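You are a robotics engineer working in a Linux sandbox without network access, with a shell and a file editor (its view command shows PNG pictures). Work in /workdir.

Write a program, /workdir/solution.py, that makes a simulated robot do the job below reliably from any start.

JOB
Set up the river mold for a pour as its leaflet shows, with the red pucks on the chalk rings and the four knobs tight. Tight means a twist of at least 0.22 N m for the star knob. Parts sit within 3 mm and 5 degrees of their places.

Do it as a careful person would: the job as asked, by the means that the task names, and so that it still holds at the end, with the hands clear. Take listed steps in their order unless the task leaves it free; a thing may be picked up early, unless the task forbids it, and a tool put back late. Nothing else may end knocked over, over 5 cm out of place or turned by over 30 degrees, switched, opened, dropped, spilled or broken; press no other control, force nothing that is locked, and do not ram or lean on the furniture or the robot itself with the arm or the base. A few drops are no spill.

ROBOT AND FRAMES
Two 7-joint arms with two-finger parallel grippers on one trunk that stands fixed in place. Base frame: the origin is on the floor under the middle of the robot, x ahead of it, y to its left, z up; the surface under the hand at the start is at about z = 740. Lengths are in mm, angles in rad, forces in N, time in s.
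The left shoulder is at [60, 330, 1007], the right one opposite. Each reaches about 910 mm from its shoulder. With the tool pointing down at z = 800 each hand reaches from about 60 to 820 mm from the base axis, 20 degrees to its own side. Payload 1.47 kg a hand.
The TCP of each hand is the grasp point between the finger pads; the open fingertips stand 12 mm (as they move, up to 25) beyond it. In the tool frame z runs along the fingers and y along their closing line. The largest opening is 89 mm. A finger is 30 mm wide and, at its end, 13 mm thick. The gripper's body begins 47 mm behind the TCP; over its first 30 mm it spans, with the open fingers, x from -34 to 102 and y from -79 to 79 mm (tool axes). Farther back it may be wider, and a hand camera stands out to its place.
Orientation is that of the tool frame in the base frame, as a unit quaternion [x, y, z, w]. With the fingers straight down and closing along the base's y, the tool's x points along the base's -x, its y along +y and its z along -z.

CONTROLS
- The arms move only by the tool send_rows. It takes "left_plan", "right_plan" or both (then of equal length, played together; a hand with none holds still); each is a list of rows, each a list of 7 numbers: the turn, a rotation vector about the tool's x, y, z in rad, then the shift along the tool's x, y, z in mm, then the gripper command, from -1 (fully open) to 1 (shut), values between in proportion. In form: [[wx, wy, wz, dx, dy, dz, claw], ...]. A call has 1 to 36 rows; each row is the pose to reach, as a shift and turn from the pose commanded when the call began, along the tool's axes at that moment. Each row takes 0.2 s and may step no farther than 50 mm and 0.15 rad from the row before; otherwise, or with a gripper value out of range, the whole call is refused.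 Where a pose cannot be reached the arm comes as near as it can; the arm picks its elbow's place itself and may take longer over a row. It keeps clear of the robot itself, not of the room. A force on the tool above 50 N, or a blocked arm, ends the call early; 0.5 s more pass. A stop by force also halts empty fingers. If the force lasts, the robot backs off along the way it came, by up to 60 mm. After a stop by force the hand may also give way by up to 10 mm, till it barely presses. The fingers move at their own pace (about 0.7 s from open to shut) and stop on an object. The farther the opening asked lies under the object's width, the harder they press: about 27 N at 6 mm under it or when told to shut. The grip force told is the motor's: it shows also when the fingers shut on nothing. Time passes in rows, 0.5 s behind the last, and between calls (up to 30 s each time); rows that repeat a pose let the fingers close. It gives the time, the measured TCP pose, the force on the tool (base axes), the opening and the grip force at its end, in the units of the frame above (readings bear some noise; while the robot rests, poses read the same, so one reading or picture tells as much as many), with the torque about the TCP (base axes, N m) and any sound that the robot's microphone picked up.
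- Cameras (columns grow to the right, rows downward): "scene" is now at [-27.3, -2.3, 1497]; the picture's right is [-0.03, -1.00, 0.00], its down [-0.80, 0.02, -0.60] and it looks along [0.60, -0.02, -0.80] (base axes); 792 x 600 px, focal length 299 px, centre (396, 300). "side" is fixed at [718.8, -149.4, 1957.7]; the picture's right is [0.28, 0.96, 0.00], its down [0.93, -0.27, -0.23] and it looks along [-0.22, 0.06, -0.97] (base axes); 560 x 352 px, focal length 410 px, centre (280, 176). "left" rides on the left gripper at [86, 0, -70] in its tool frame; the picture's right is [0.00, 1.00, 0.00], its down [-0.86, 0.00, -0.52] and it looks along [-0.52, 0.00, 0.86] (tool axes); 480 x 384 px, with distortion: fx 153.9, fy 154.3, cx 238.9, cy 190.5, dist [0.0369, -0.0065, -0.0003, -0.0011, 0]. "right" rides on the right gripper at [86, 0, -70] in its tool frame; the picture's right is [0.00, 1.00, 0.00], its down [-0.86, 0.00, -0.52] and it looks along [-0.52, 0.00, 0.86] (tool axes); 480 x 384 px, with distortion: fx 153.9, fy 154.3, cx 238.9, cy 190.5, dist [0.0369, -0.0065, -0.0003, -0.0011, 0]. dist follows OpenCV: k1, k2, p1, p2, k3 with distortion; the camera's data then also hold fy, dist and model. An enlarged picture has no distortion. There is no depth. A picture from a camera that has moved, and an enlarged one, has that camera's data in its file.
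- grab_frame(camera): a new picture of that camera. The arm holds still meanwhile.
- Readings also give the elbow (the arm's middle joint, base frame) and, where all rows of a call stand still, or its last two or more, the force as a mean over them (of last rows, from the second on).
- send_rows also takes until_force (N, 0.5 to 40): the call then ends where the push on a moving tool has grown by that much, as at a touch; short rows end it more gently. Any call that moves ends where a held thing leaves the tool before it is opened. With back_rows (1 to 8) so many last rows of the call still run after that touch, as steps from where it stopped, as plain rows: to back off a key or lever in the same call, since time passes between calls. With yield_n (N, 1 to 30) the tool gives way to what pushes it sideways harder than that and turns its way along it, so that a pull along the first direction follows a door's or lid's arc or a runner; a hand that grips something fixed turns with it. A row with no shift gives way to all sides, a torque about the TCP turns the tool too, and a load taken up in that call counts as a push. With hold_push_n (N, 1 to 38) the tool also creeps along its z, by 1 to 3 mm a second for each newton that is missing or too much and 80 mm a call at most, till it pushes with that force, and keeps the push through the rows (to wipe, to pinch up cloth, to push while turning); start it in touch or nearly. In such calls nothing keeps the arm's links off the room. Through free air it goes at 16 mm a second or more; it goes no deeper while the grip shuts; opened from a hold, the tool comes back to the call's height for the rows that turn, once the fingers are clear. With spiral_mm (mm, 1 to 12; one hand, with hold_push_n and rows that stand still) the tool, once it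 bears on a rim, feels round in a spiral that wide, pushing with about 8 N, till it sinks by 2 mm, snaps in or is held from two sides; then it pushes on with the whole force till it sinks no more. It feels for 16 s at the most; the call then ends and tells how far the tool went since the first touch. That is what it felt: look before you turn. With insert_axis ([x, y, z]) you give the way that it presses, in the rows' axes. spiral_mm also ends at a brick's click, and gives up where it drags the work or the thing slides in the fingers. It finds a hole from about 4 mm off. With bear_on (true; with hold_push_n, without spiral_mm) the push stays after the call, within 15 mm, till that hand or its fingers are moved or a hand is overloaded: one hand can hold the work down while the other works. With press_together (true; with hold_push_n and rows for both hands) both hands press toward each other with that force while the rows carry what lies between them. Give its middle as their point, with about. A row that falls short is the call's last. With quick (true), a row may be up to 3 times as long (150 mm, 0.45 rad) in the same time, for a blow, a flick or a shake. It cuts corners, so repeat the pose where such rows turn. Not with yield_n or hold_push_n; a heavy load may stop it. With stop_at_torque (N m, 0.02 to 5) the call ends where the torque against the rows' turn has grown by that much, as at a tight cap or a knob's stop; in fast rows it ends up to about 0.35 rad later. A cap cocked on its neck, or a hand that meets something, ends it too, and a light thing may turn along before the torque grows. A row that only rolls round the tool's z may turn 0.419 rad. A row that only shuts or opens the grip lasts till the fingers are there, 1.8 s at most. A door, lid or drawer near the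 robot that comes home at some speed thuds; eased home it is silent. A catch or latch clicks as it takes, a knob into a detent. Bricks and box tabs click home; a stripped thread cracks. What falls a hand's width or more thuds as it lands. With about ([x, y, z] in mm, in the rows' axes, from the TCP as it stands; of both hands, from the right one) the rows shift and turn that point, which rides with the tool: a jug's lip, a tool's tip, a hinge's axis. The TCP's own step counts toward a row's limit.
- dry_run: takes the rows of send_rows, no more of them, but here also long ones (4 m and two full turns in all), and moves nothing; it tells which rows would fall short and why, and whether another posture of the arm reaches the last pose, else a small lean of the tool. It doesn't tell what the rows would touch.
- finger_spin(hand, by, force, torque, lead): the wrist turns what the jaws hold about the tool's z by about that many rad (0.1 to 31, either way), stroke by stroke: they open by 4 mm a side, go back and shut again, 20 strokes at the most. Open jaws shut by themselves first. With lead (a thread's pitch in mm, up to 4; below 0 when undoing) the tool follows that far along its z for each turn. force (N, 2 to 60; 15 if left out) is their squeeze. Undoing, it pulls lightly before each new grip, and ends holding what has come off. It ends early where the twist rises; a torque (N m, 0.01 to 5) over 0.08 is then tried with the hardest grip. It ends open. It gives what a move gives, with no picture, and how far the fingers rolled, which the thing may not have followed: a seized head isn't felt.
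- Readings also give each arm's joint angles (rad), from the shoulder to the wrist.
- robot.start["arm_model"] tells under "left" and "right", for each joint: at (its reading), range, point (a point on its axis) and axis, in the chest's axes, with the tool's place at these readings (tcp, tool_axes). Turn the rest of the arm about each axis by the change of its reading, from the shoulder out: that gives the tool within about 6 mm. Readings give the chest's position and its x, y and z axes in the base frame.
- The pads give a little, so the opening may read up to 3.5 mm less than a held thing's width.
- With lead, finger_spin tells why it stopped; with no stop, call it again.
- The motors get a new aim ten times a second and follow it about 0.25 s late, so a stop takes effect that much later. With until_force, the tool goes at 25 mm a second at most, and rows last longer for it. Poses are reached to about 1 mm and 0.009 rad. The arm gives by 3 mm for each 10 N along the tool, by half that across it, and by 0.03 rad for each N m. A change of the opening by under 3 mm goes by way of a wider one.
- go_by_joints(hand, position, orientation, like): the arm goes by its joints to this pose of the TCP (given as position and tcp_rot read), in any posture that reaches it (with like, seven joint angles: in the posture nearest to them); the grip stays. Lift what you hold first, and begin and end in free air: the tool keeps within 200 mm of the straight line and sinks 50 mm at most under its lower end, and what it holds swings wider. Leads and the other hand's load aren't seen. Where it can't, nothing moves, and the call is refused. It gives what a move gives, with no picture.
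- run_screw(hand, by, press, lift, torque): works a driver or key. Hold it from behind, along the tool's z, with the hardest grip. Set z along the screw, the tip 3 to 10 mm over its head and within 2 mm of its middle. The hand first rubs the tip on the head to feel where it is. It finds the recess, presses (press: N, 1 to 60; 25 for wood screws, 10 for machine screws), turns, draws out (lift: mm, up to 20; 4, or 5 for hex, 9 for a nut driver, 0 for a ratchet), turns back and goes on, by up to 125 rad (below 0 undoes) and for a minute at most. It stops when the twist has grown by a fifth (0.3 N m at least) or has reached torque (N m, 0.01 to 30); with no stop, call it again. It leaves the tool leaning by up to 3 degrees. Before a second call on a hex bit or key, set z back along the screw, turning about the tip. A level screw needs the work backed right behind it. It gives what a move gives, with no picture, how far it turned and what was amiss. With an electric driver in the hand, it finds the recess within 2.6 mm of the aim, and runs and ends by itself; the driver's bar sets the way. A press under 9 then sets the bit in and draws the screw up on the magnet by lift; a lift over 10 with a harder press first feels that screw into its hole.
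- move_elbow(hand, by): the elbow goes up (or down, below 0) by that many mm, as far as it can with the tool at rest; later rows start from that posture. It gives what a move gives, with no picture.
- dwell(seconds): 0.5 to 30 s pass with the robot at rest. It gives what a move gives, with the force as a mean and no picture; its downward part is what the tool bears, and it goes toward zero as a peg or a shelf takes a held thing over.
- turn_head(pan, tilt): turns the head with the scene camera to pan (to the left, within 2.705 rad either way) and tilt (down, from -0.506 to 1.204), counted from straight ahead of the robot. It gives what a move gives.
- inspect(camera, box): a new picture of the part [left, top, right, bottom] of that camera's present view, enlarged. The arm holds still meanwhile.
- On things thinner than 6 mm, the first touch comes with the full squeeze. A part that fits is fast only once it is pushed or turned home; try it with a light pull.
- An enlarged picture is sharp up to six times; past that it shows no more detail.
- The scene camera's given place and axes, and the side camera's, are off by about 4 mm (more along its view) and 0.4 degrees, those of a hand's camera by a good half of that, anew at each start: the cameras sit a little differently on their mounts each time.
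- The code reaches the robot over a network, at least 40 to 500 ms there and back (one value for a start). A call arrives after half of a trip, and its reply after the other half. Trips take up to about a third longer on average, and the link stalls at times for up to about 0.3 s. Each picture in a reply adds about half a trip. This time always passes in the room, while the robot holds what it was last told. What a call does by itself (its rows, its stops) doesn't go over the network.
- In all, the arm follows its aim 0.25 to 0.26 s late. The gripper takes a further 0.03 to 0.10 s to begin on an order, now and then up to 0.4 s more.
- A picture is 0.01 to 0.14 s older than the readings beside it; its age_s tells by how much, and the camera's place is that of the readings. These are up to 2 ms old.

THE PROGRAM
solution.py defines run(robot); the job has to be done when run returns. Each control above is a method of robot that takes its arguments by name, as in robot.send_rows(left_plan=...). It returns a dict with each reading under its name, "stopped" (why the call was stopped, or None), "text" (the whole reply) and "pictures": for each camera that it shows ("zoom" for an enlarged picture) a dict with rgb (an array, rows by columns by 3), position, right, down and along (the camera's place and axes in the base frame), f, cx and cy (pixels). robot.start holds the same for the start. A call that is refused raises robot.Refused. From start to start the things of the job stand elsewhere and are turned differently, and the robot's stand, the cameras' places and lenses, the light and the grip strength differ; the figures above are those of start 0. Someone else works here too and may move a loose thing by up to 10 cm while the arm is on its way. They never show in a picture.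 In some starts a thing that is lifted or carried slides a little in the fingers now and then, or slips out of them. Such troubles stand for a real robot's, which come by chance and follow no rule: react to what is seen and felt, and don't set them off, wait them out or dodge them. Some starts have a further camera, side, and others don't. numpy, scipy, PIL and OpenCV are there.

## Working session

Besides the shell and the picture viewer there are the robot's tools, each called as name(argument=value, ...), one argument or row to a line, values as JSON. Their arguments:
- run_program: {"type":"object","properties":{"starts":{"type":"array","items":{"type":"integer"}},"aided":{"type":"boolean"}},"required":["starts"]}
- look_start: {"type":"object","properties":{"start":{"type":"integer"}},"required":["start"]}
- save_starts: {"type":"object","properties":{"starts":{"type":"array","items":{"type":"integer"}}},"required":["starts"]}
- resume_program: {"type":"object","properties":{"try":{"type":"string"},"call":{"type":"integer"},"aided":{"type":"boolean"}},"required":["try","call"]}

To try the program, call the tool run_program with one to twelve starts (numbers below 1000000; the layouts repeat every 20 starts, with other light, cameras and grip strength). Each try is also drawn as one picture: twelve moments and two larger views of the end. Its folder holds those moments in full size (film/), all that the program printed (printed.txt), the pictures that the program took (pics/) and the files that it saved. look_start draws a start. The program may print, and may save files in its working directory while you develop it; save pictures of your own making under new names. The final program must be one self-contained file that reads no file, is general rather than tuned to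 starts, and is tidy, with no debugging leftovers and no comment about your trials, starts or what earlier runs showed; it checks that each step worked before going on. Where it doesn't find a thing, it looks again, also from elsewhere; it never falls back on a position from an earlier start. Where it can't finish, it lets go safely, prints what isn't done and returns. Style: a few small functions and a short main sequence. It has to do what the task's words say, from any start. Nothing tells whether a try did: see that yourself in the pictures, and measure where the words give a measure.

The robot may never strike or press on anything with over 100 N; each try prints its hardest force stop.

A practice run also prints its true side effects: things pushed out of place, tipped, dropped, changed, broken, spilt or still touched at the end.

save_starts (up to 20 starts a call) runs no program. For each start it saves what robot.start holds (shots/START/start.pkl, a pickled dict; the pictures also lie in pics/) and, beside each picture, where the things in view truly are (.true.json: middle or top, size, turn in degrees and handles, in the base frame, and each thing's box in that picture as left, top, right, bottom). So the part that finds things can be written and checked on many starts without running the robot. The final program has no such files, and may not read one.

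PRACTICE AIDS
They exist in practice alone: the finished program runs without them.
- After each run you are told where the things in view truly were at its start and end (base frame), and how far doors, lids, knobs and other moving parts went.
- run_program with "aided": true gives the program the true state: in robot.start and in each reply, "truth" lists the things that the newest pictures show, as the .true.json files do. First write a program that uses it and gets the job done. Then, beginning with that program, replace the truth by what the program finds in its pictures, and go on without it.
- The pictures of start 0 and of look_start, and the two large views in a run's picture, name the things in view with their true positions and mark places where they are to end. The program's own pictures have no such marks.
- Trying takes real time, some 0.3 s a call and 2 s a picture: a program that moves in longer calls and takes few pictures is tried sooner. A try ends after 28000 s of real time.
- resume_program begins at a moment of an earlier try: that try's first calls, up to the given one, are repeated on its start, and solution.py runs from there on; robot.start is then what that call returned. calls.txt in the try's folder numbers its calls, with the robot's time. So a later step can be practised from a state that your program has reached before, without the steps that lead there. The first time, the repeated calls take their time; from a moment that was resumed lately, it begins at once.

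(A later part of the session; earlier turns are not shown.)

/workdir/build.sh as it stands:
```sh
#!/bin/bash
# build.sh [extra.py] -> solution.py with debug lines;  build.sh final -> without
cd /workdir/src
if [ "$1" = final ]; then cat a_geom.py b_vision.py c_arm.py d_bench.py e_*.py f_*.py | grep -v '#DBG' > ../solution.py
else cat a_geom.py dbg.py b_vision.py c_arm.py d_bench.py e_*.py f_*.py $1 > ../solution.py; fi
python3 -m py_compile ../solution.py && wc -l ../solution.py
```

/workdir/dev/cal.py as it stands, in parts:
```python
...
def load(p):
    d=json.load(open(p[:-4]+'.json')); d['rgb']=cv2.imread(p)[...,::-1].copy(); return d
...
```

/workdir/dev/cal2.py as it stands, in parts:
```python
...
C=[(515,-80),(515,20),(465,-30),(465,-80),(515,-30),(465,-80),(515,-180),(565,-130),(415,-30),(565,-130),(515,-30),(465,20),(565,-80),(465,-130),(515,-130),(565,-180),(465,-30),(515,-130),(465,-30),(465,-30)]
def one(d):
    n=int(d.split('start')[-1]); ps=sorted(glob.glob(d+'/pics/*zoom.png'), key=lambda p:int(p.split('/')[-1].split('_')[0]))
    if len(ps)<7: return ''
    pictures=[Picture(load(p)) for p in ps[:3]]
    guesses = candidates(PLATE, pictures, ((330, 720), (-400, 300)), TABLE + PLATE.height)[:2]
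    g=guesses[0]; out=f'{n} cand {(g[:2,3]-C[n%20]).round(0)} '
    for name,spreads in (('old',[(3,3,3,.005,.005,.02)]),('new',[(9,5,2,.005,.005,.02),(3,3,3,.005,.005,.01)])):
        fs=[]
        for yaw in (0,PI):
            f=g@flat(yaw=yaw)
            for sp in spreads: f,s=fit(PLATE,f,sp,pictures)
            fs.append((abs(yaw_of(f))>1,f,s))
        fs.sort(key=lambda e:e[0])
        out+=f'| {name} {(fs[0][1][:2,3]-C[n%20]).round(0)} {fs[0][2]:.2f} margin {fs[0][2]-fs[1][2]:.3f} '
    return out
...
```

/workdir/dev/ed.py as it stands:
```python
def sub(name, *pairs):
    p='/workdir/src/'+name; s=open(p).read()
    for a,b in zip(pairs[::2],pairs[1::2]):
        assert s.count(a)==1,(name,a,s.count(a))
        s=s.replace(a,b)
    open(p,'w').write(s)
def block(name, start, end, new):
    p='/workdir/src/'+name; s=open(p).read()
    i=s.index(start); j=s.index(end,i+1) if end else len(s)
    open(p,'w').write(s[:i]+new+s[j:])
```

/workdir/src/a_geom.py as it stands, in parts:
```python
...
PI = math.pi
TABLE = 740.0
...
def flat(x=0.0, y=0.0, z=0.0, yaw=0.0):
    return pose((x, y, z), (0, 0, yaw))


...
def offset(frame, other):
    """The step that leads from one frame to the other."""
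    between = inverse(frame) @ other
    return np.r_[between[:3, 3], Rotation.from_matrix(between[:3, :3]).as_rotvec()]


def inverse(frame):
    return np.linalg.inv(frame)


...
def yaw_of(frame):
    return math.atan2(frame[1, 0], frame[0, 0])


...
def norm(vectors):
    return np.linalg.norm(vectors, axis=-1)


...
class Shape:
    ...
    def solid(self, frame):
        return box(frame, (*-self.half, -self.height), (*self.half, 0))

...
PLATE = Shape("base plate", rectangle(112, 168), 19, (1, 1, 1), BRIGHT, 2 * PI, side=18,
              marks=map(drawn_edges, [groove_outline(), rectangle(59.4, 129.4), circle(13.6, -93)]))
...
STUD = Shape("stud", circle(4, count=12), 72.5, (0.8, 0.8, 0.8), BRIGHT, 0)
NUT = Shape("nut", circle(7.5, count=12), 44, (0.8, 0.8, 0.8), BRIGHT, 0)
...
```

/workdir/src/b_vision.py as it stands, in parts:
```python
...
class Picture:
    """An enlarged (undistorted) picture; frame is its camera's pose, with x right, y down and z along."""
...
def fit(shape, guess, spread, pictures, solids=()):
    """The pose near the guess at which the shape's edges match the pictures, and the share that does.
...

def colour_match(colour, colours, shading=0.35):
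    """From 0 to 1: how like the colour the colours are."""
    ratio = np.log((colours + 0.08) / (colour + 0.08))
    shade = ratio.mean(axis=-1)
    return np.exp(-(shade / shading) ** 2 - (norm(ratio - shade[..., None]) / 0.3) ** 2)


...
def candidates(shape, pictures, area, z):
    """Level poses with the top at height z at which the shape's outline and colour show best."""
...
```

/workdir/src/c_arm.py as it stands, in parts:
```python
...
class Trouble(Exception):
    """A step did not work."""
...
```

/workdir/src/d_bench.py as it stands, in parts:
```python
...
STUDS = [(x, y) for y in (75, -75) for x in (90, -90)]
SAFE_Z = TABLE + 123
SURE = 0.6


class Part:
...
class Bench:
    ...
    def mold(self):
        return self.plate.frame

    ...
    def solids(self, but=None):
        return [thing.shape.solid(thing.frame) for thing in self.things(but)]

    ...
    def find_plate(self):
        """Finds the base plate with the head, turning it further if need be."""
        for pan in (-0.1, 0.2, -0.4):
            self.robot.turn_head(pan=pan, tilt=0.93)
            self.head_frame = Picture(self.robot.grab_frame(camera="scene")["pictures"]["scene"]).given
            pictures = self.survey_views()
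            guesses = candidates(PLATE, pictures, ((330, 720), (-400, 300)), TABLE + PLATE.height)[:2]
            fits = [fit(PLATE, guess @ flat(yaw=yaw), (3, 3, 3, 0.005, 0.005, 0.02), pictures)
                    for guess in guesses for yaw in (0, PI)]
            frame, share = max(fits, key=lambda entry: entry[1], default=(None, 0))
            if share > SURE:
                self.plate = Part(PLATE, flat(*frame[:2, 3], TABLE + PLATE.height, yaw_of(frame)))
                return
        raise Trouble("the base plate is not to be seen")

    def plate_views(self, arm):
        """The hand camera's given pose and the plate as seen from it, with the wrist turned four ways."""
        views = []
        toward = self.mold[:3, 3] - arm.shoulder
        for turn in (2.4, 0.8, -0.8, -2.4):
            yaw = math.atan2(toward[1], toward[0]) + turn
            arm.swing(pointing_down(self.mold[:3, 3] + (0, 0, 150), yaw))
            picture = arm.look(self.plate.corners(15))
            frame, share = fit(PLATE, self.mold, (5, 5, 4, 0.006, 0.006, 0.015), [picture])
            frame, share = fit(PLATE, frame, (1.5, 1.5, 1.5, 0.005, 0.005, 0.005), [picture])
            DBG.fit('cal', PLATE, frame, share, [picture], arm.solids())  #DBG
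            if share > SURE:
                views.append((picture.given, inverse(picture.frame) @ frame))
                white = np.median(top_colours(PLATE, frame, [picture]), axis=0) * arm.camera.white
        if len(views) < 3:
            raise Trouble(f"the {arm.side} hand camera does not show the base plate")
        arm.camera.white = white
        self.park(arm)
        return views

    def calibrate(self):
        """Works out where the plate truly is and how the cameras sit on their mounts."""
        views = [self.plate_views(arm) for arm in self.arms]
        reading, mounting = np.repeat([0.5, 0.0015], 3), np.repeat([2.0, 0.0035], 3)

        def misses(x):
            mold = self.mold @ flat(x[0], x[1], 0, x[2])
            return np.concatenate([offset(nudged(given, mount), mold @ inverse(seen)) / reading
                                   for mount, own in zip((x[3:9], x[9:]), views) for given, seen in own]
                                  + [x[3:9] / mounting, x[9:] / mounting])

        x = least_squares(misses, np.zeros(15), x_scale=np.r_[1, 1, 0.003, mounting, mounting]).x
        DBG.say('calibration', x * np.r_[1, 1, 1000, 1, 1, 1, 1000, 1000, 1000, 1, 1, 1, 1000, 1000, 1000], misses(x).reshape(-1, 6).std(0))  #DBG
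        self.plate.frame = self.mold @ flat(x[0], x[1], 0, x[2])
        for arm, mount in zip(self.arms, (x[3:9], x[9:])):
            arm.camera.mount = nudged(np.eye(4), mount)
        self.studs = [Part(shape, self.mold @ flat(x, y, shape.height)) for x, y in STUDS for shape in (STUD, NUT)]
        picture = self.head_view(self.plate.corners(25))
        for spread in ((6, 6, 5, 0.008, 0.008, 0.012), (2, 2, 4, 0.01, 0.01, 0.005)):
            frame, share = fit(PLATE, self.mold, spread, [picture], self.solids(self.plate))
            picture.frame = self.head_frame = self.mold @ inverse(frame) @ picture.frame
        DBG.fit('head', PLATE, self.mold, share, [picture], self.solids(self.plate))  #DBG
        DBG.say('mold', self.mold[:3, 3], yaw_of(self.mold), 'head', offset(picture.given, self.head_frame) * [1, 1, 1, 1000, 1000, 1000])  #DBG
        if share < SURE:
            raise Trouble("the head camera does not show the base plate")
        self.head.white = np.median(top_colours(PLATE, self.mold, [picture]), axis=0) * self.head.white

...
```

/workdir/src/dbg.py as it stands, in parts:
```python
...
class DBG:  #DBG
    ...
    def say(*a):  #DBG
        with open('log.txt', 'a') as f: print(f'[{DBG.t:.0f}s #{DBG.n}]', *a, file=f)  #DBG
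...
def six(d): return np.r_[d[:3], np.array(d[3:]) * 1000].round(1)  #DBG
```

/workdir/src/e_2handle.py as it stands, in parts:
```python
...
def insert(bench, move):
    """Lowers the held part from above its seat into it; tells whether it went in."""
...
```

View /workdir/runs/028_start67/film.png

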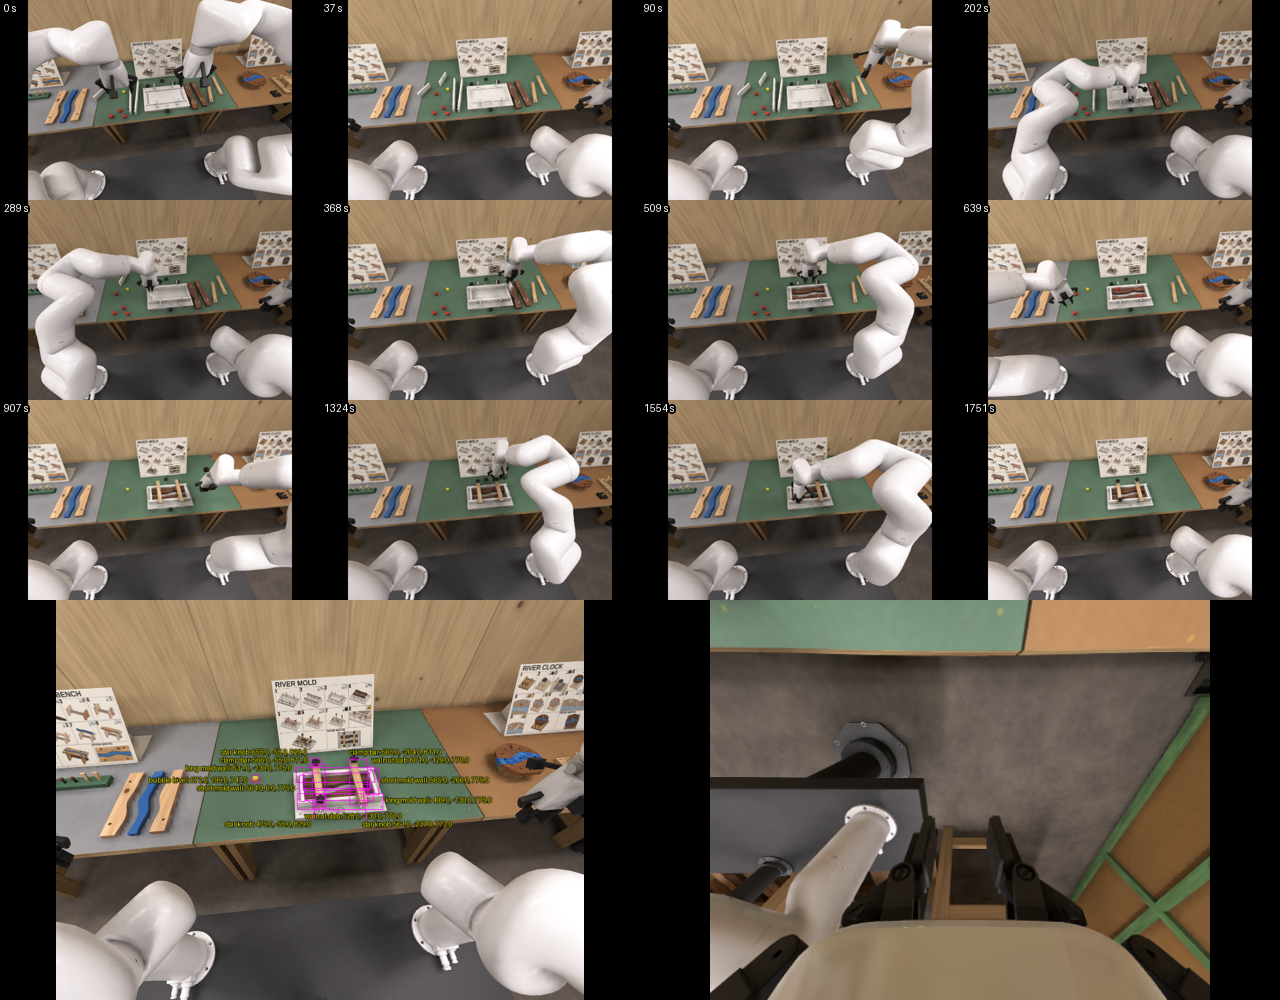

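```bash
cd /workdir; grep -n finger_spin runs/028_start71/calls.txt | tr '\n' ';'; echo; grep -n finger_spin runs/028_start67/calls.txt | tr '\n' ';'; echo; ls runs/028_start67/pics | grep zoom.png | sort -n | tail -60 | tr '\n' ' '; cat dev/m.py; sed -n 700,835p runs/028_start67/calls.txt | awk '{printf "%s:%s ", $1, substr($4,1,4)}'
```

```text
762:762 1278.3 s finger_spin;763:763 1339.7 s finger_spin;764:764 1371.1 s finger_spin;819:819 1581.6 s finger_spin;820:820 1643.2 s finger_spin;821:821 1667.2 s finger_spin;850:850 1763.7 s finger_spin;851:851 1826.6 s finger_spin;852:852 1851.0 s finger_spin;884:884 1951.3 s finger_spin;885:885 2013.2 s finger_spin;886:886 2047.1 s finger_spin;942:942 2251.9 s finger_spin;
663:663 1010.6 s finger_spin;664:664 1073.6 s finger_spin;665:665 1106.7 s finger_spin;735:735 1323.9 s finger_spin;736:736 1384.6 s finger_spin;737:737 1418.5 s finger_spin;795:795 1553.5 s finger_spin;796:796 1614.8 s finger_spin;797:797 1651.0 s finger_spin;
760_zoom.png 762_zoom.png 769_zoom.png 770_zoom.png 771_zoom.png 774_zoom.png 775_zoom.png 776_zoom.png 778_zoom.png 779_zoom.png 780_zoom.png 789_zoom.png 790_zoom.png 791_zoom.png 794_zoom.png 796_zoom.png 803_zoom.png 804_zoom.png 805_zoom.png 807_zoom.png 808_zoom.png 809_zoom.png 811_zoom.png 812_zoom.png 813_zoom.png 817_zoom.png 818_zoom.png 819_zoom.png 823_zoom.png 825_zoom.png 832_zoom.png 833_zoom.png 834_zoom.png 836_zoom.png 837_zoom.png 838_zoom.png 840_zoom.png 841_zoom.png 842_zoom.png 851_zoom.png 852_zoom.png 853_zoom.png 855_zoom.png 857_zoom.png 860_zoom.png 861_zoom.png 862_zoom.png 863_zoom.png 866_zoom.png 868_zoom.png 871_zoom.png 872_zoom.png 873_zoom.png 874_zoom.png 878_zoom.png 880_zoom.png 883_zoom.png 884_zoom.png 885_zoom.png 886_zoom.png import sys,glob,cv2,numpy as np
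d=glob.glob(f'/workdir/runs/{sys.argv[1]}*')[0]
fs=[]
for a in sys.argv[2:]:
    if '-' in a and a[0].isdigit(): lo,hi=map(int,a.split('-')); ks=range(lo,hi+1)
    elif a.isdigit(): ks=[int(a)]
    else: fs+=sorted(glob.glob(f'{d}/{a}')); continue
    for k in ks: fs+=glob.glob(f'{d}/d{k:03d}_*.jpg')
ims=[cv2.imread(f) for f in fs]; ims=[cv2.resize(i,(i.shape[1]*384//i.shape[0],384),interpolation=cv2.INTER_AREA) for i in ims]
rows=[[]];W=2000
for i in ims:
    if sum(x.shape[1] for x in rows[-1])+i.shape[1]>W and rows[-1]: rows.append([])
    rows[-1].append(i)
rows=[np.hstack(r) for r in rows]; W=max(r.shape[1] for r in rows)
cv2.imwrite('/workdir/dev/a.png',np.vstack([np.pad(r,((0,0),(0,W-r.shape[1]),(0,0))) for r in rows]))
700:insp 701:go_b 702:go_b 703:insp 704:go_b 705:go_b 706:insp 707:go_b 708:insp 709:go_b 710:go_b 711:insp 712:go_b 713:go_b 714:send 715:insp 716:send 717:insp 718:send 719:send 720:send 721:send 722:send 723:go_b 724:insp 725:insp 726:insp 727:send 728:insp 729:insp 730:insp 731:send 732:insp 733:insp 734:insp 735:fing 736:fing 737:fing 738:send 739:send 740:send 741:insp 742:insp 743:insp 744:go_b 745:send 746:insp 747:send 748:insp 749:send 750:send 751:send 752:send 753:send 754:go_b 755:insp 756:insp 757:insp 758:send 759:insp 760:insp 761:insp 762:send 763:insp 764:insp 765:insp 766:send 767:send 768:send 769:insp 770:insp 771:insp 772:send 773:go_b 774:send 775:insp 776:send 777:insp 778:send 779:send 780:send 781:send 782:send 783:go_b 784:insp 785:insp 786:insp 787:send 788:insp 789:insp 790:insp 791:send 792:insp 793:insp 794:insp 795:fing 796:fing 797:fing 798:send 799:send 800:send 801:insp 802:insp 803:insp 804:go_b 805:insp 806:go_b 807:insp 808:go_b 809:go_b 810:insp 811:insp 812:insp 813:insp 814:go_b 815:go_b 816:insp 817:go_b 818:insp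 819:go_b 820:go_b 821:insp 822:insp 823:insp 824:insp 825:go_b 826:go_b 827:insp 828:go_b 829:insp 830:go_b 831:go_b 832:insp 833:insp 834:insp 835:insp 
```

```bash
cd /workdir; cat > dev/p.py <<'EOF'
"""p.py run first_call last_call | run c1,c2,...: montage of the zoom pictures of these calls"""
import sys,glob,cv2,numpy as np
d=glob.glob(f'/workdir/runs/{sys.argv[1]}*')[0]
calls=[l.split() for l in open(d+'/calls.txt')]
insp=[int(c[0]) for c in calls if c[3]=='inspect']
ps=sorted(glob.glob(d+'/pics/*zoom.png'), key=lambda p:int(p.split('/')[-1].split('_')[0]))
off=len(insp)-len(ps); print(len(insp),len(ps))
want=[int(a) for a in sys.argv[2].split(',')] if len(sys.argv)==3 else range(int(sys.argv[2]),int(sys.argv[3])+1)
ims=[]
for c,p in zip(insp[off:],ps):
    if c in want:
        i=cv2.imread(p); i=cv2.resize(i,(i.shape[1]*320//i.shape[0],320),interpolation=cv2.INTER_AREA); cv2.putText(i,f'{c} {p.split("/")[-1][:-9]}',(4,16),0,.55,(0,255,255),2); ims.append(i)
rows=[[]];W=2000
for i in ims:
    if sum(x.shape[1] for x in rows[-1])+i.shape[1]>W and rows[-1]: rows.append([])
    rows[-1].append(i)
rows=[np.hstack(r) for r in rows]; W=max(r.shape[1] for r in rows)
cv2.imwrite('/workdir/dev/a.png',np.vstack([np.pad(r,((0,0),(0,W-r.shape[1]),(0,0))) for r in rows]))
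EOF
python3 dev/p.py 028_start67 679 711; cp dev/a.png dev/b.png; sed -n 870,998p runs/028_start71/calls.txt | awk '{printf "%s:%s:%d ", $1, substr($4,1,4), $2}';  python3 dev/p.py 028_start71 876,880,883,890,891,892,893,895,897,901,902,903,904,905,906,907,908,909,910,911,912,913,914,915,916,917,918,919,920,921,922,923,924,925,926,927,928,929,930,931,932,933,934,935,936,937,938,939,940,941,946,947,948
```

```text
393 393
870:send:1878 871:send:1880 872:go_b:1882 873:insp:1882 874:insp:1882 875:insp:1882 876:send:1885 877:insp:1885 878:insp:1885 879:insp:1885 880:send:1888 881:insp:1888 882:insp:1888 883:insp:1889 884:fing:1951 885:fing:2013 886:fing:2047 887:send:2048 888:send:2049 889:send:2050 890:insp:2050 891:insp:2051 892:insp:2051 893:go_b:2059 894:go_b:2061 895:go_b:2064 896:go_b:2066 897:send:2068 898:insp:2068 899:send:2069 900:insp:2069 901:send:2070 902:send:2072 903:send:2073 904:send:2074 905:send:2075 906:send:2076 907:go_b:2080 908:insp:2080 909:go_b:2084 910:insp:2085 911:go_b:2087 912:go_b:2089 913:insp:2089 914:insp:2089 915:insp:2090 916:insp:2090 917:go_b:2099 918:go_b:2101 919:insp:2101 920:go_b:2106 921:insp:2106 922:go_b:2108 923:go_b:2111 924:insp:2111 925:go_b:2141 926:go_b:2142 927:insp:2142 928:go_b:2147 929:insp:2147 930:go_b:2149 931:go_b:2152 932:insp:2152 933:go_b:2184 934:go_b:2186 935:send:2188 936:insp:2188 937:send:2189 938:insp:2189 939:send:2191 940:send:2192 941:send:2194 942:fing:2251 943:send:2253 944:send:2254 945:send:2255 946:insp:2255 947:insp:2256 948:insp:2256 949:go_b:2259 950:go_b:2260 951:go_b:2262 952:send:2263 953:insp:2263 954:send:2268 955:insp:2268 956:send:2269 957:send:2271 958:send:2272 959:send:2273 960:send:2275 961:go_b:2277 962:insp:2277 963:insp:2278 964:insp:2278 965:send:2283 966:insp:2283 967:insp:2283 968:insp:2284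 969:send:2286 970:insp:2286 971:insp:2286 972:insp:2287 973:send:2294 974:insp:2294 975:insp:2294 976:insp:2294 977:send:2296 978:insp:2296 979:insp:2297 980:insp:2297 981:send:2298 982:send:2300 983:send:2301 984:insp:2301 985:insp:2301 986:insp:2302 987:send:2303 988:go_b:2305 989:go_b:2306 990:insp:2306 991:go_b:2311 992:insp:2311 993:go_b:2314 994:go_b:2315 995:insp:2316 996:insp:2316 997:insp:2316 998:insp:2316 438 438
```

View /workdir/dev/b.png

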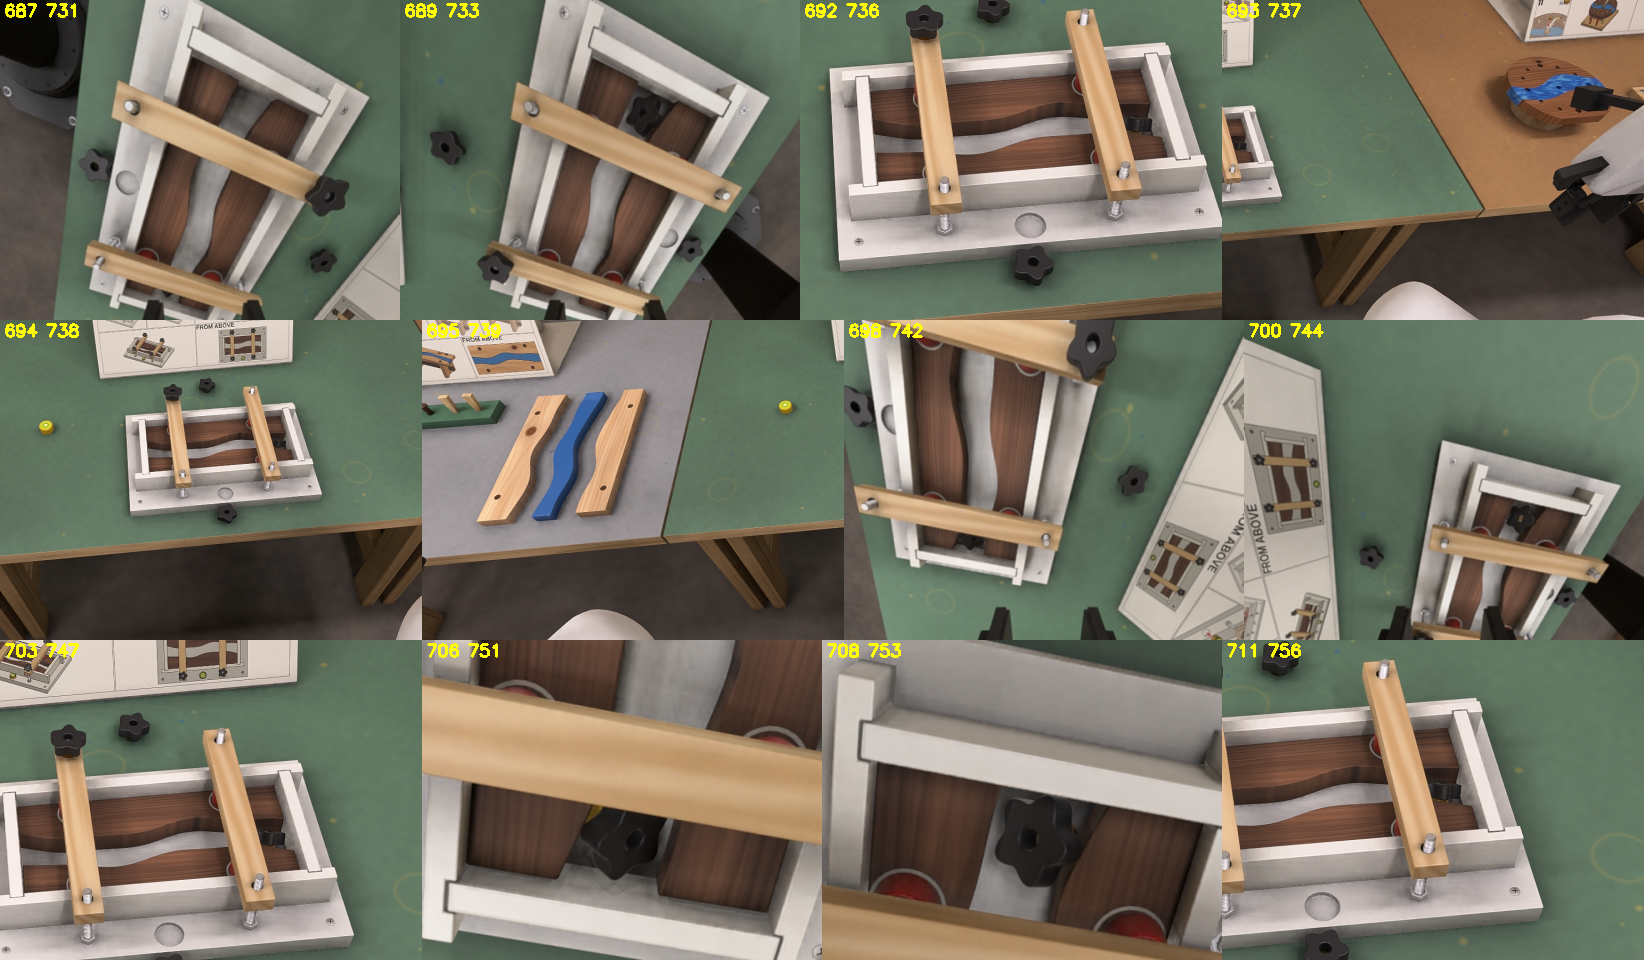

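View /workdir/dev/a.png

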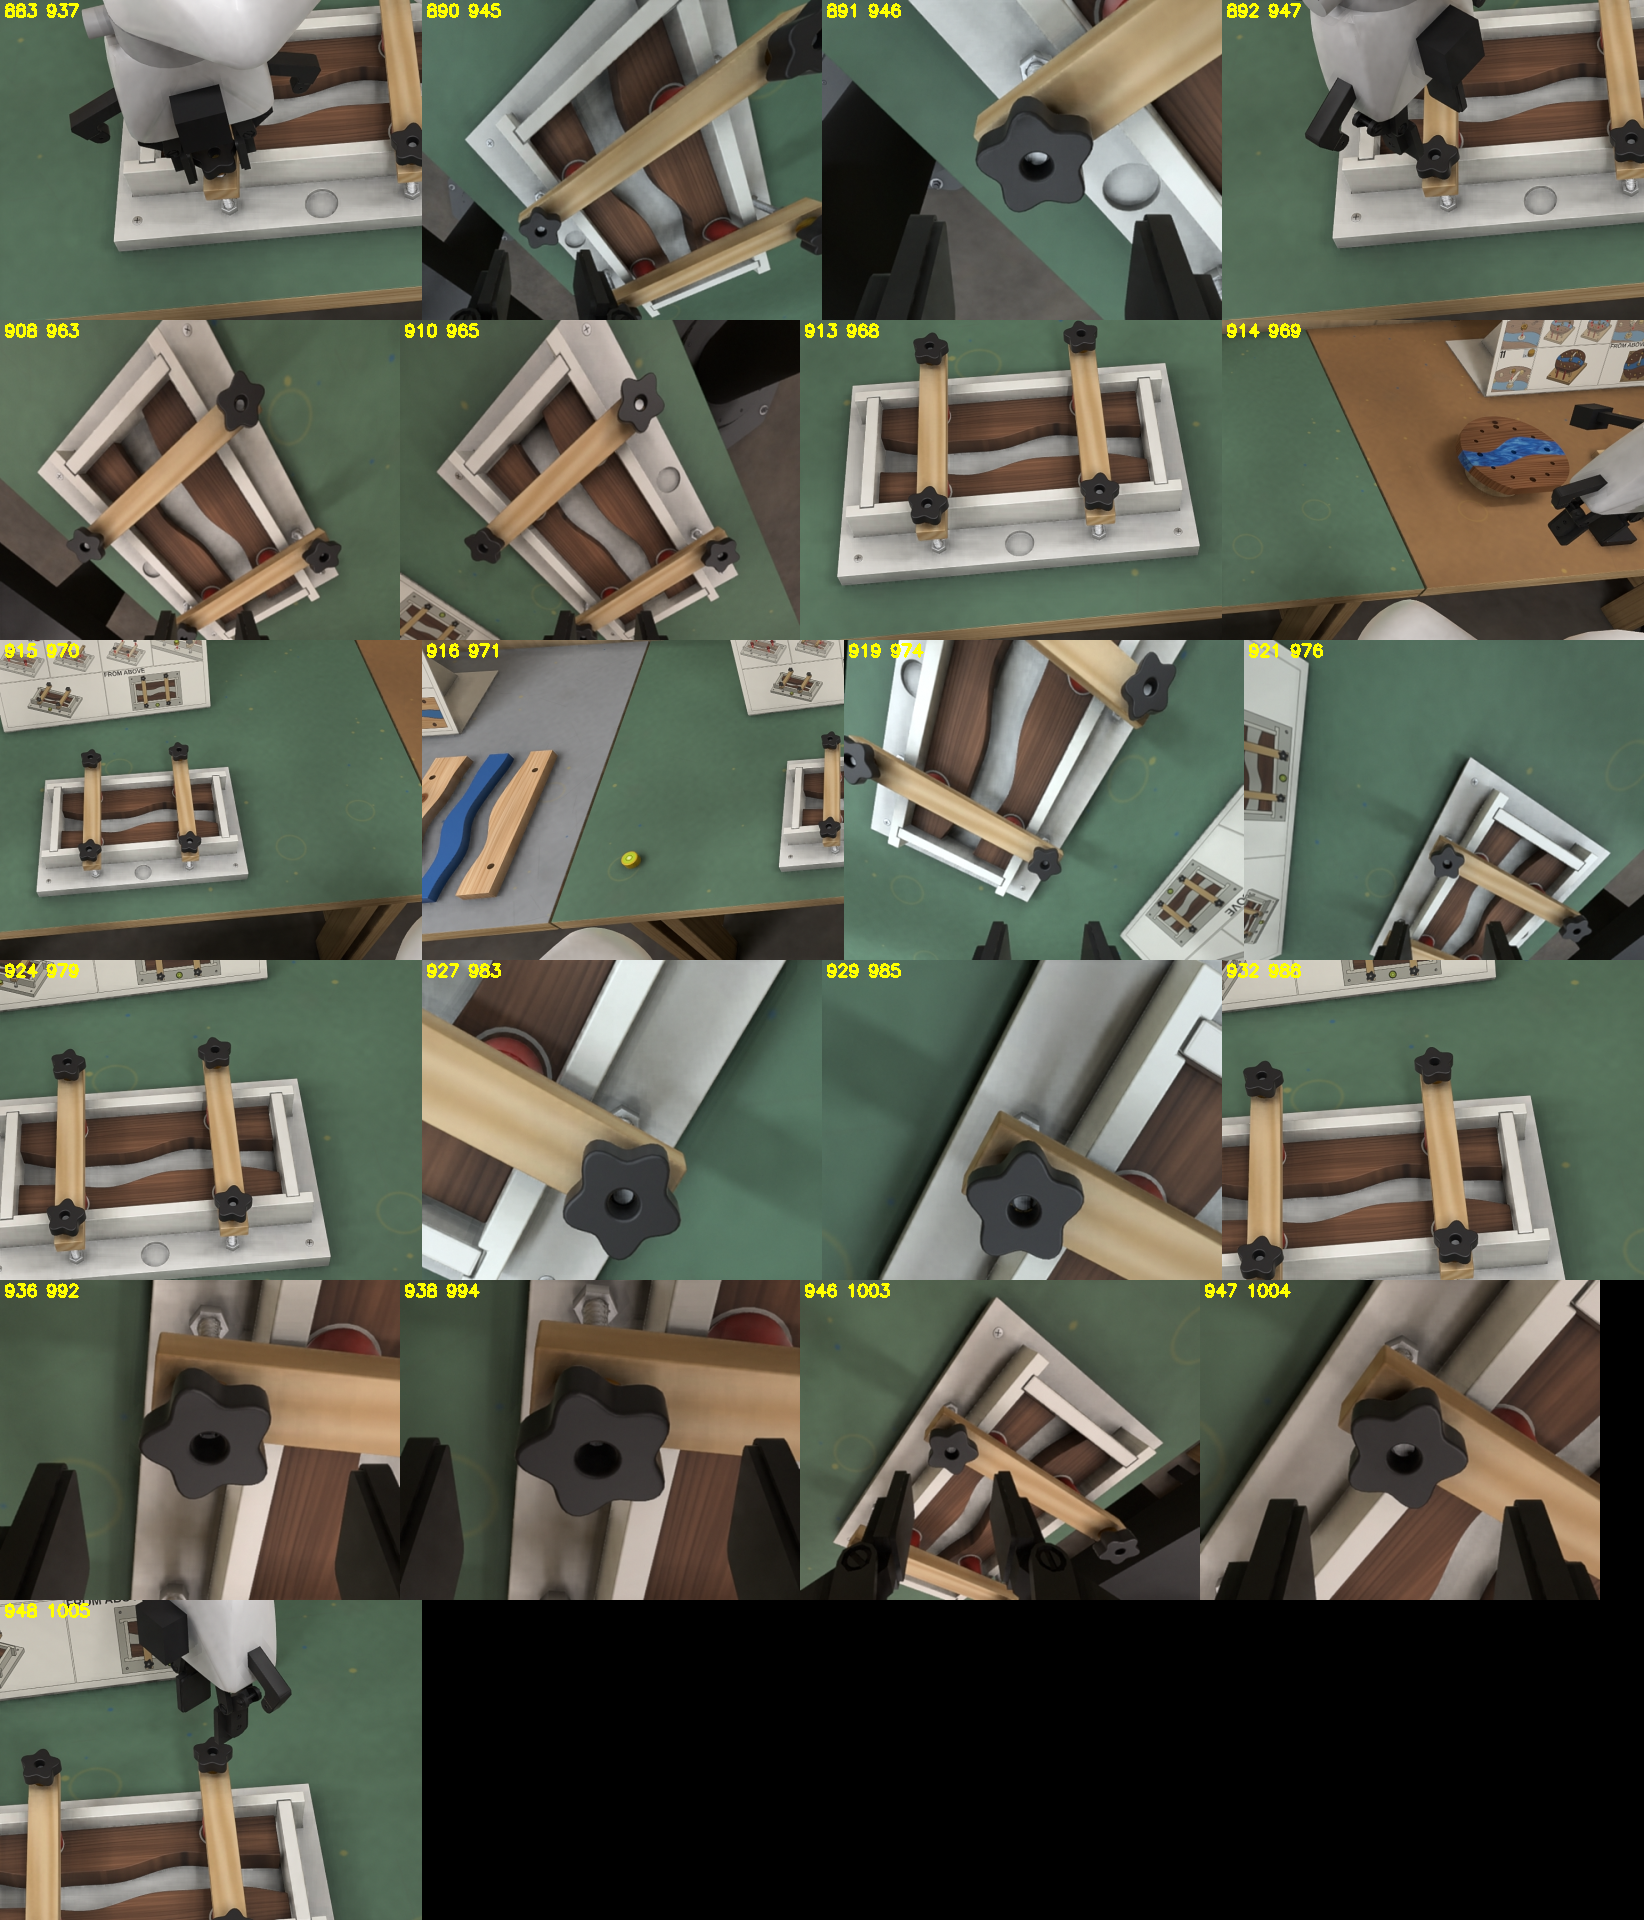

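```bash
cd /workdir; cat > /tmp/e2.py <<'EOF'
import sys; sys.path.insert(0,'/workdir/dev')
from ed import *
sub('b_vision.py', '''def colour_match(colour, colours, shading=0.35):''',
'''def fit_plate(guess, pictures, solids=()):
    """Fits the base plate from several starts, since its many parallel edges can be taken for each other."""
    starts = [flat(x, y) @ guess for x in (0, -11, 11) for y in (0, -11, 11)]
    fits = [fit(PLATE, start, (4, 4, 3, 0.005, 0.005, 0.015), pictures, solids) for start in starts]
    return fit(PLATE, max(fits, key=lambda entry: entry[1])[0], (1.5, 1.5, 1.5, 0.005, 0.005, 0.005), pictures, solids)


def colour_match(colour, colours, shading=0.35):''')
sub('d_bench.py', '''            fits = [fit(PLATE, guess @ flat(yaw=yaw), (3, 3, 3, 0.005, 0.005, 0.02), pictures)
                    for guess in guesses for yaw in (0, PI)]
''', '''            fits = [fit_plate(guess @ flat(yaw=yaw), pictures) for guess in guesses for yaw in (0, PI)]
''', '''            if share > SURE:
                self.plate = Part(''', '''            DBG.say('plate', frame[:3, 3], [round(entry[1], 3) for entry in fits])  #DBG
            if share > CERTAIN:
                self.plate = Part(''', '''            frame, share = fit(PLATE, self.mold, (5, 5, 4, 0.006, 0.006, 0.015), [picture])
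            frame, share = fit(PLATE, frame, (1.5, 1.5, 1.5, 0.005, 0.005, 0.005), [picture])
''', '''            frame, share = fit_plate(self.mold, [picture])
            DBG.say('cal', round(share, 2), six(offset(self.mold, frame)))  #DBG
''', '''            if share > SURE:
                views.append(''', '''            if share > CERTAIN:
                views.append(''', '''        for spread in ((6, 6, 5, 0.008, 0.008, 0.012), (2, 2, 4, 0.01, 0.01, 0.005)):
            frame, share = fit(PLATE, self.mold, spread, [picture], self.solids(self.plate))
''', '''        frame, share = fit_plate(self.mold, [picture], self.solids(self.plate))
        for spread in ((3, 3, 5, 0.008, 0.008, 0.008), (2, 2, 4, 0.01, 0.01, 0.005)):
            frame, share = fit(PLATE, self.mold, spread, [picture], self.solids(self.plate))
''', 'SURE = 0.6\n', 'SURE, CERTAIN = 0.6, 0.75\n')
EOF
cp -r src /tmp/src_bak1; python3 /tmp/e2.py; ./build.sh; grep -n "def calibrate" -A32 src/d_bench.py | grep -v DBG | tail -12; sed -n 672,687p runs/028_start67/calls.txt | tr '\n' ';'; ls runs/x_cases | head -3; cat src/x3.py
```

```text
1764 ../solution.py
168-        for spread in ((3, 3, 5, 0.008, 0.008, 0.008), (2, 2, 4, 0.01, 0.01, 0.005)):
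169-            frame, share = fit(PLATE, self.mold, spread, [picture], self.solids(self.plate))
170-            picture.frame = self.head_frame = self.mold @ inverse(frame) @ picture.frame
173-        if share < SURE:
174-            raise Trouble("the head camera does not show the base plate")
175-        self.head.white = np.median(top_colours(PLATE, self.mold, [picture]), axis=0) * self.head.white
176-
177-    def is_free(self, shape, frame, but=None, room=-3):
178-        """Whether a part could be there with that much room beside it."""
179-        points, outward = carry_points(frame, shape.skin[:, :3]), shape.skin[:, 3:] @ frame[:3, :3].T
180-        sides = (points[:, 2] > points[:, 2].min() + 3) & (np.abs(outward[:, 2]) < 0.5)
181-        return all(self.clearance((points + by * outward)[sides], but) > 0 for by in np.arange(room, -4, -7))
672 1114.8 s go_by_joints;673 1115.8 s send_rows;674 1115.8 s inspect;675 1120.4 s send_rows;676 1120.5 s inspect;677 1121.6 s send_rows;678 1123.0 s send_rows;679 1124.5 s send_rows;680 1125.9 s send_rows;681 1127.3 s send_rows;682 1128.9 s go_by_joints;683 1129.9 s send_rows;684 1131.3 s send_rows;685 1132.3 s send_rows;686 1135.1 s go_by_joints;687 1135.2 s inspect;drop_0100.pkl

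_lift, _seats_for, _run = lift, seats_for, run
DROPS = {}
FINISH.pop(KNOB)
def seats_for(bench, shape):
    s = _seats_for(bench, shape)
    return [Seat(x.landing, x.entry, play=(5, 5, 5)) for x in s] if shape is KNOB else s
def lift(move):
    _lift(move); bench = DBG.bench
    shape, arm, rng = move.part.shape, move.arm, DBG.rng
    if DROPS.get(shape) and move.seat and move.seat.entry and tilt_of(move.pick.frame) == 0 and (shape not in (KNOB, PUCK) or rng.random() < 0.75):
        DROPS[shape] -= 1
        bench.rise(arm, move.load)
        share = rng.uniform(0, 0.85) * (rng.random() < 0.75)
        if not shape.is_long and arm.pose[0, 3] < bench.mold[0, 3] - 70: share = max(share, 0.5)
        arm.swing(arm.between(arm.pose, bench.aloft(move.place.tool, move.load), share) @ pose(turn=rng.normal(size=3) * 0.08))
        arm.open_to(OPEN); DBG.say('DROP', shape.name, round(share, 2), arm.pose[:3, 3]); arm.open_to(0)
        raise Trouble('dropped on purpose')
_take_stock = Bench.take_stock
def take_stock(self):
    DBG.bench = self; _take_stock(self)
    for t in self.robot.grab_frame(camera='scene').get('truth', []):
        if 4 < t['tilt'] and not (t['tilt'] > 176 and 'wall' in t['name']): DBG.say('   TRUTH', t['name'], t['centre'], t['yaw'], 'tilt', t['tilt'])
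Bench.take_stock = take_stock
def run(robot):
    DBG.rng = np.random.default_rng(int(abs(robot.start['right_position'][0] * 10 + robot.start['left_position'][1] * 1000)))
    if not RESUME:
        for s in KIT: DROPS[s] = int(DBG.rng.random() < 0.5) + (s is KNOB) + (s is LEVEL and DBG.rng.random() < 0.5)
    _run(robot)
_check = check
def check(bench, move):
    _check(bench, move)
    if move.part.shape is SLAB and not empty_seats(bench, SLAB) and not DROPS.get('lean') and DBG.rng.random() < 0.3:
        DROPS['lean'] = 1
        wall = [p for p in bench.parts if p.shape is LONG_WALL][DBG.rng.integers(2)]
        home = wall.frame
        m = first_move(bench, [moves_to(bench, wall, [Seat(wall.frame)], holds_for(LONG_WALL))])
        if m:
            take_hold(bench, m)
            m.arm.move(wall.frame @ pose((0, 0, -42.5), (0.2, 0, 0)) @ flat(z=44) @ m.hold.tool, pace=2)
            let_go(m); wall.frame = home; DBG.say('DROP (lean) wall', home[:3, 3])
```

```bash
cd /workdir; cat > /tmp/e3.py <<'EOF'
import sys; sys.path.insert(0,'/workdir/dev')
from ed import *
block('d_bench.py', '''        frame, share = fit_plate(self.mold, [picture], self.solids(self.plate))
        for spread''', '''        DBG.fit('head', PLATE''', '''        frame, share = fit_plate(self.mold, [picture], self.solids(self.plate))
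        frame, share = fit(PLATE, frame, (2, 2, 4, 0.01, 0.01, 0.005), [picture], self.solids(self.plate))
        picture.frame = self.head_frame = self.mold @ inverse(frame) @ picture.frame
''')
sub('d_bench.py', '''        if share < SURE:
            raise Trouble("the head camera''', '''        DBG.say('head share', round(share, 2))  #DBG
        if share < CERTAIN:
            raise Trouble("the head camera''')
EOF
python3 /tmp/e3.py; ./build.sh; cat > dev/cal3.py <<'EOF'
import sys; sys.path.insert(0,'/workdir/dev')
from cal import *
from cal2 import C
import time
from multiprocessing import Pool
def one(d):
    n=int(d.split('start')[-1]); ps=sorted(glob.glob(d+'/pics/*zoom.png'), key=lambda p:int(p.split('/')[-1].split('_')[0]))
    pictures=[Picture(load(p)) for p in ps[:3]]
    t=time.time()
    guesses = candidates(PLATE, pictures, ((330, 720), (-400, 300)), TABLE + PLATE.height)[:2]
    fits = [fit_plate(guess @ flat(yaw=yaw), pictures) for guess in guesses for yaw in (0, PI)]
    frame, share = max(fits, key=lambda e:e[1]); mold=flat(*frame[:2, 3], TABLE + PLATE.height, yaw_of(frame))
    out=f'{n} {(frame[:2,3]-C[n%20]).round(0)} yaw {yaw_of(frame):.3f} {[round(float(f[1]),2) for f in fits]} {time.time()-t:.1f}s |'
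    for p in ps[3:11]:
        pic=Picture(load(p)); f,s=fit_plate(mold@flat(*np.random.uniform(-8,8,2)),[pic]); out+=f' {s:.2f}/{norm(f[:2,3]-C[n%20]):.0f}'
    if len(ps)>11:
        pic=Picture(load(ps[11])); studs=[s.solid(flat(*C[n%20],759)@flat(x,y,s.height)) for x,y in STUDS for s in (STUD,NUT)]
        f,s=fit_plate(flat(*C[n%20],759),[pic],studs); f,s=fit(PLATE,f,(2,2,4,.01,.01,.005),[pic],studs); out+=f' head {s:.2f} {six(offset(flat(*C[n%20],759),f))}'
    return out
if __name__=='__main__':
    with Pool(2) as p:
        for o in p.map(one, sorted(glob.glob('/workdir/runs/028_start*'))): print(o)
EOF
OMP_NUM_THREADS=1 python3 dev/cal3.py
```

```text
1764 ../solution.py
60 [6. 4.] yaw 0.001 [0.93, 0.99, 0.52, 0.52] 12.1s | 0.98/5 0.99/3 0.99/4 1.00/6 0.97/3 0.94/3 0.93/2 0.91/2 head 0.99 [ 6.6  4.3 -0.6  3.5 -2.9  0.9]
61 [-6. -7.] yaw -0.006 [0.94, 0.99, 0.53, 0.53] 11.8s | 0.98/4 0.99/4 0.98/2 0.99/4 0.99/2 0.98/0 0.99/2 0.98/2 head 1.00 [-5.7 -6.9  7.8 -4.5  3.7 -6.6]
62 [2. 1.] yaw 0.008 [0.93, 0.99, 0.5, 0.49] 13.1s | 0.98/3 0.99/3 0.99/3 1.00/5 0.99/3 0.98/4 0.98/2 0.97/3 head 0.99 [ 2.   1.1 -1.6 -3.7  2.8  8. ]
63 [-4.  4.] yaw 0.005 [0.94, 0.99, 0.59, 0.6] 12.8s | 0.98/3 0.96/4 0.98/2 0.98/3 0.99/1 0.98/1 0.99/2 0.98/2 head 1.00 [-3.1  4.  -1.4  2.2  1.   5.2]
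64 [-7.  1.] yaw -0.002 [0.92, 0.98, 0.55, 0.55] 13.4s | 0.99/2 1.00/2 0.97/4 0.99/3
65 [ 5. -5.] yaw -0.002 [0.94, 0.99, 0.58, 0.58] 14.0s | 0.99/3 0.99/1 0.98/2 0.99/4 0.98/2 0.98/1 0.97/1 0.97/1 head 1.00 [ 5.3 -4.9  3.2  1.6 -5.5 -2.3]
66 [ 3. -2.] yaw 0.001 [0.92, 0.98, 0.43, 0.4] 14.1s | 0.99/2 1.00/3 0.98/4 1.00/4 0.99/1 0.98/1 0.99/2 0.97/1 head 0.99 [ 3.2 -1.7 -2.1 -3.6  1.4  1. ]
67 [-4. -4.] yaw 0.001 [0.91, 0.97, 0.49, 0.48] 13.7s | 0.98/2 0.98/2 0.98/2 0.98/2 0.98/1 0.98/4 0.97/3 0.97/3 head 0.98 [-3.8 -4.4 -2.2 -5.4 -0.5  1.3]
68 [-2.  3.] yaw 0.004 [0.93, 0.98, 0.5, 0.5] 14.1s | 0.98/4 0.98/3 0.99/5 0.98/6 0.99/2 0.99/0 0.99/1 0.96/1 head 0.98 [-1.1  2.7 -0.9  1.1 -1.3  3.8]
69 [-0.  6.] yaw 0.002 [0.9, 0.96, 0.36, 0.36] 14.2s | 0.98/4 0.99/5 0.98/5 1.00/5 0.98/3 0.98/2 0.99/1 0.98/2 head 0.96 [0.  5.6 1.9 3.8 1.9 1.8]
70 [2. 5.] yaw -0.001 [0.94, 1.0, 0.94, 1.0] 14.1s | 0.98/6 0.99/3 0.98/5 1.00/6 0.99/1 0.98/1 0.97/0 0.97/1 head 1.00 [ 2.3  5.3 -2.2  0.2  4.5 -1.4]
71 [7. 0.] yaw -0.001 [0.93, 0.98, 0.48, 0.48] 14.3s | 0.97/5 0.98/3 0.98/4 1.00/4 1.00/3 0.98/4 0.99/5 0.97/5 head 0.99 [ 6.9  0.3  1.2  1.2 -6.3 -1.3]
```

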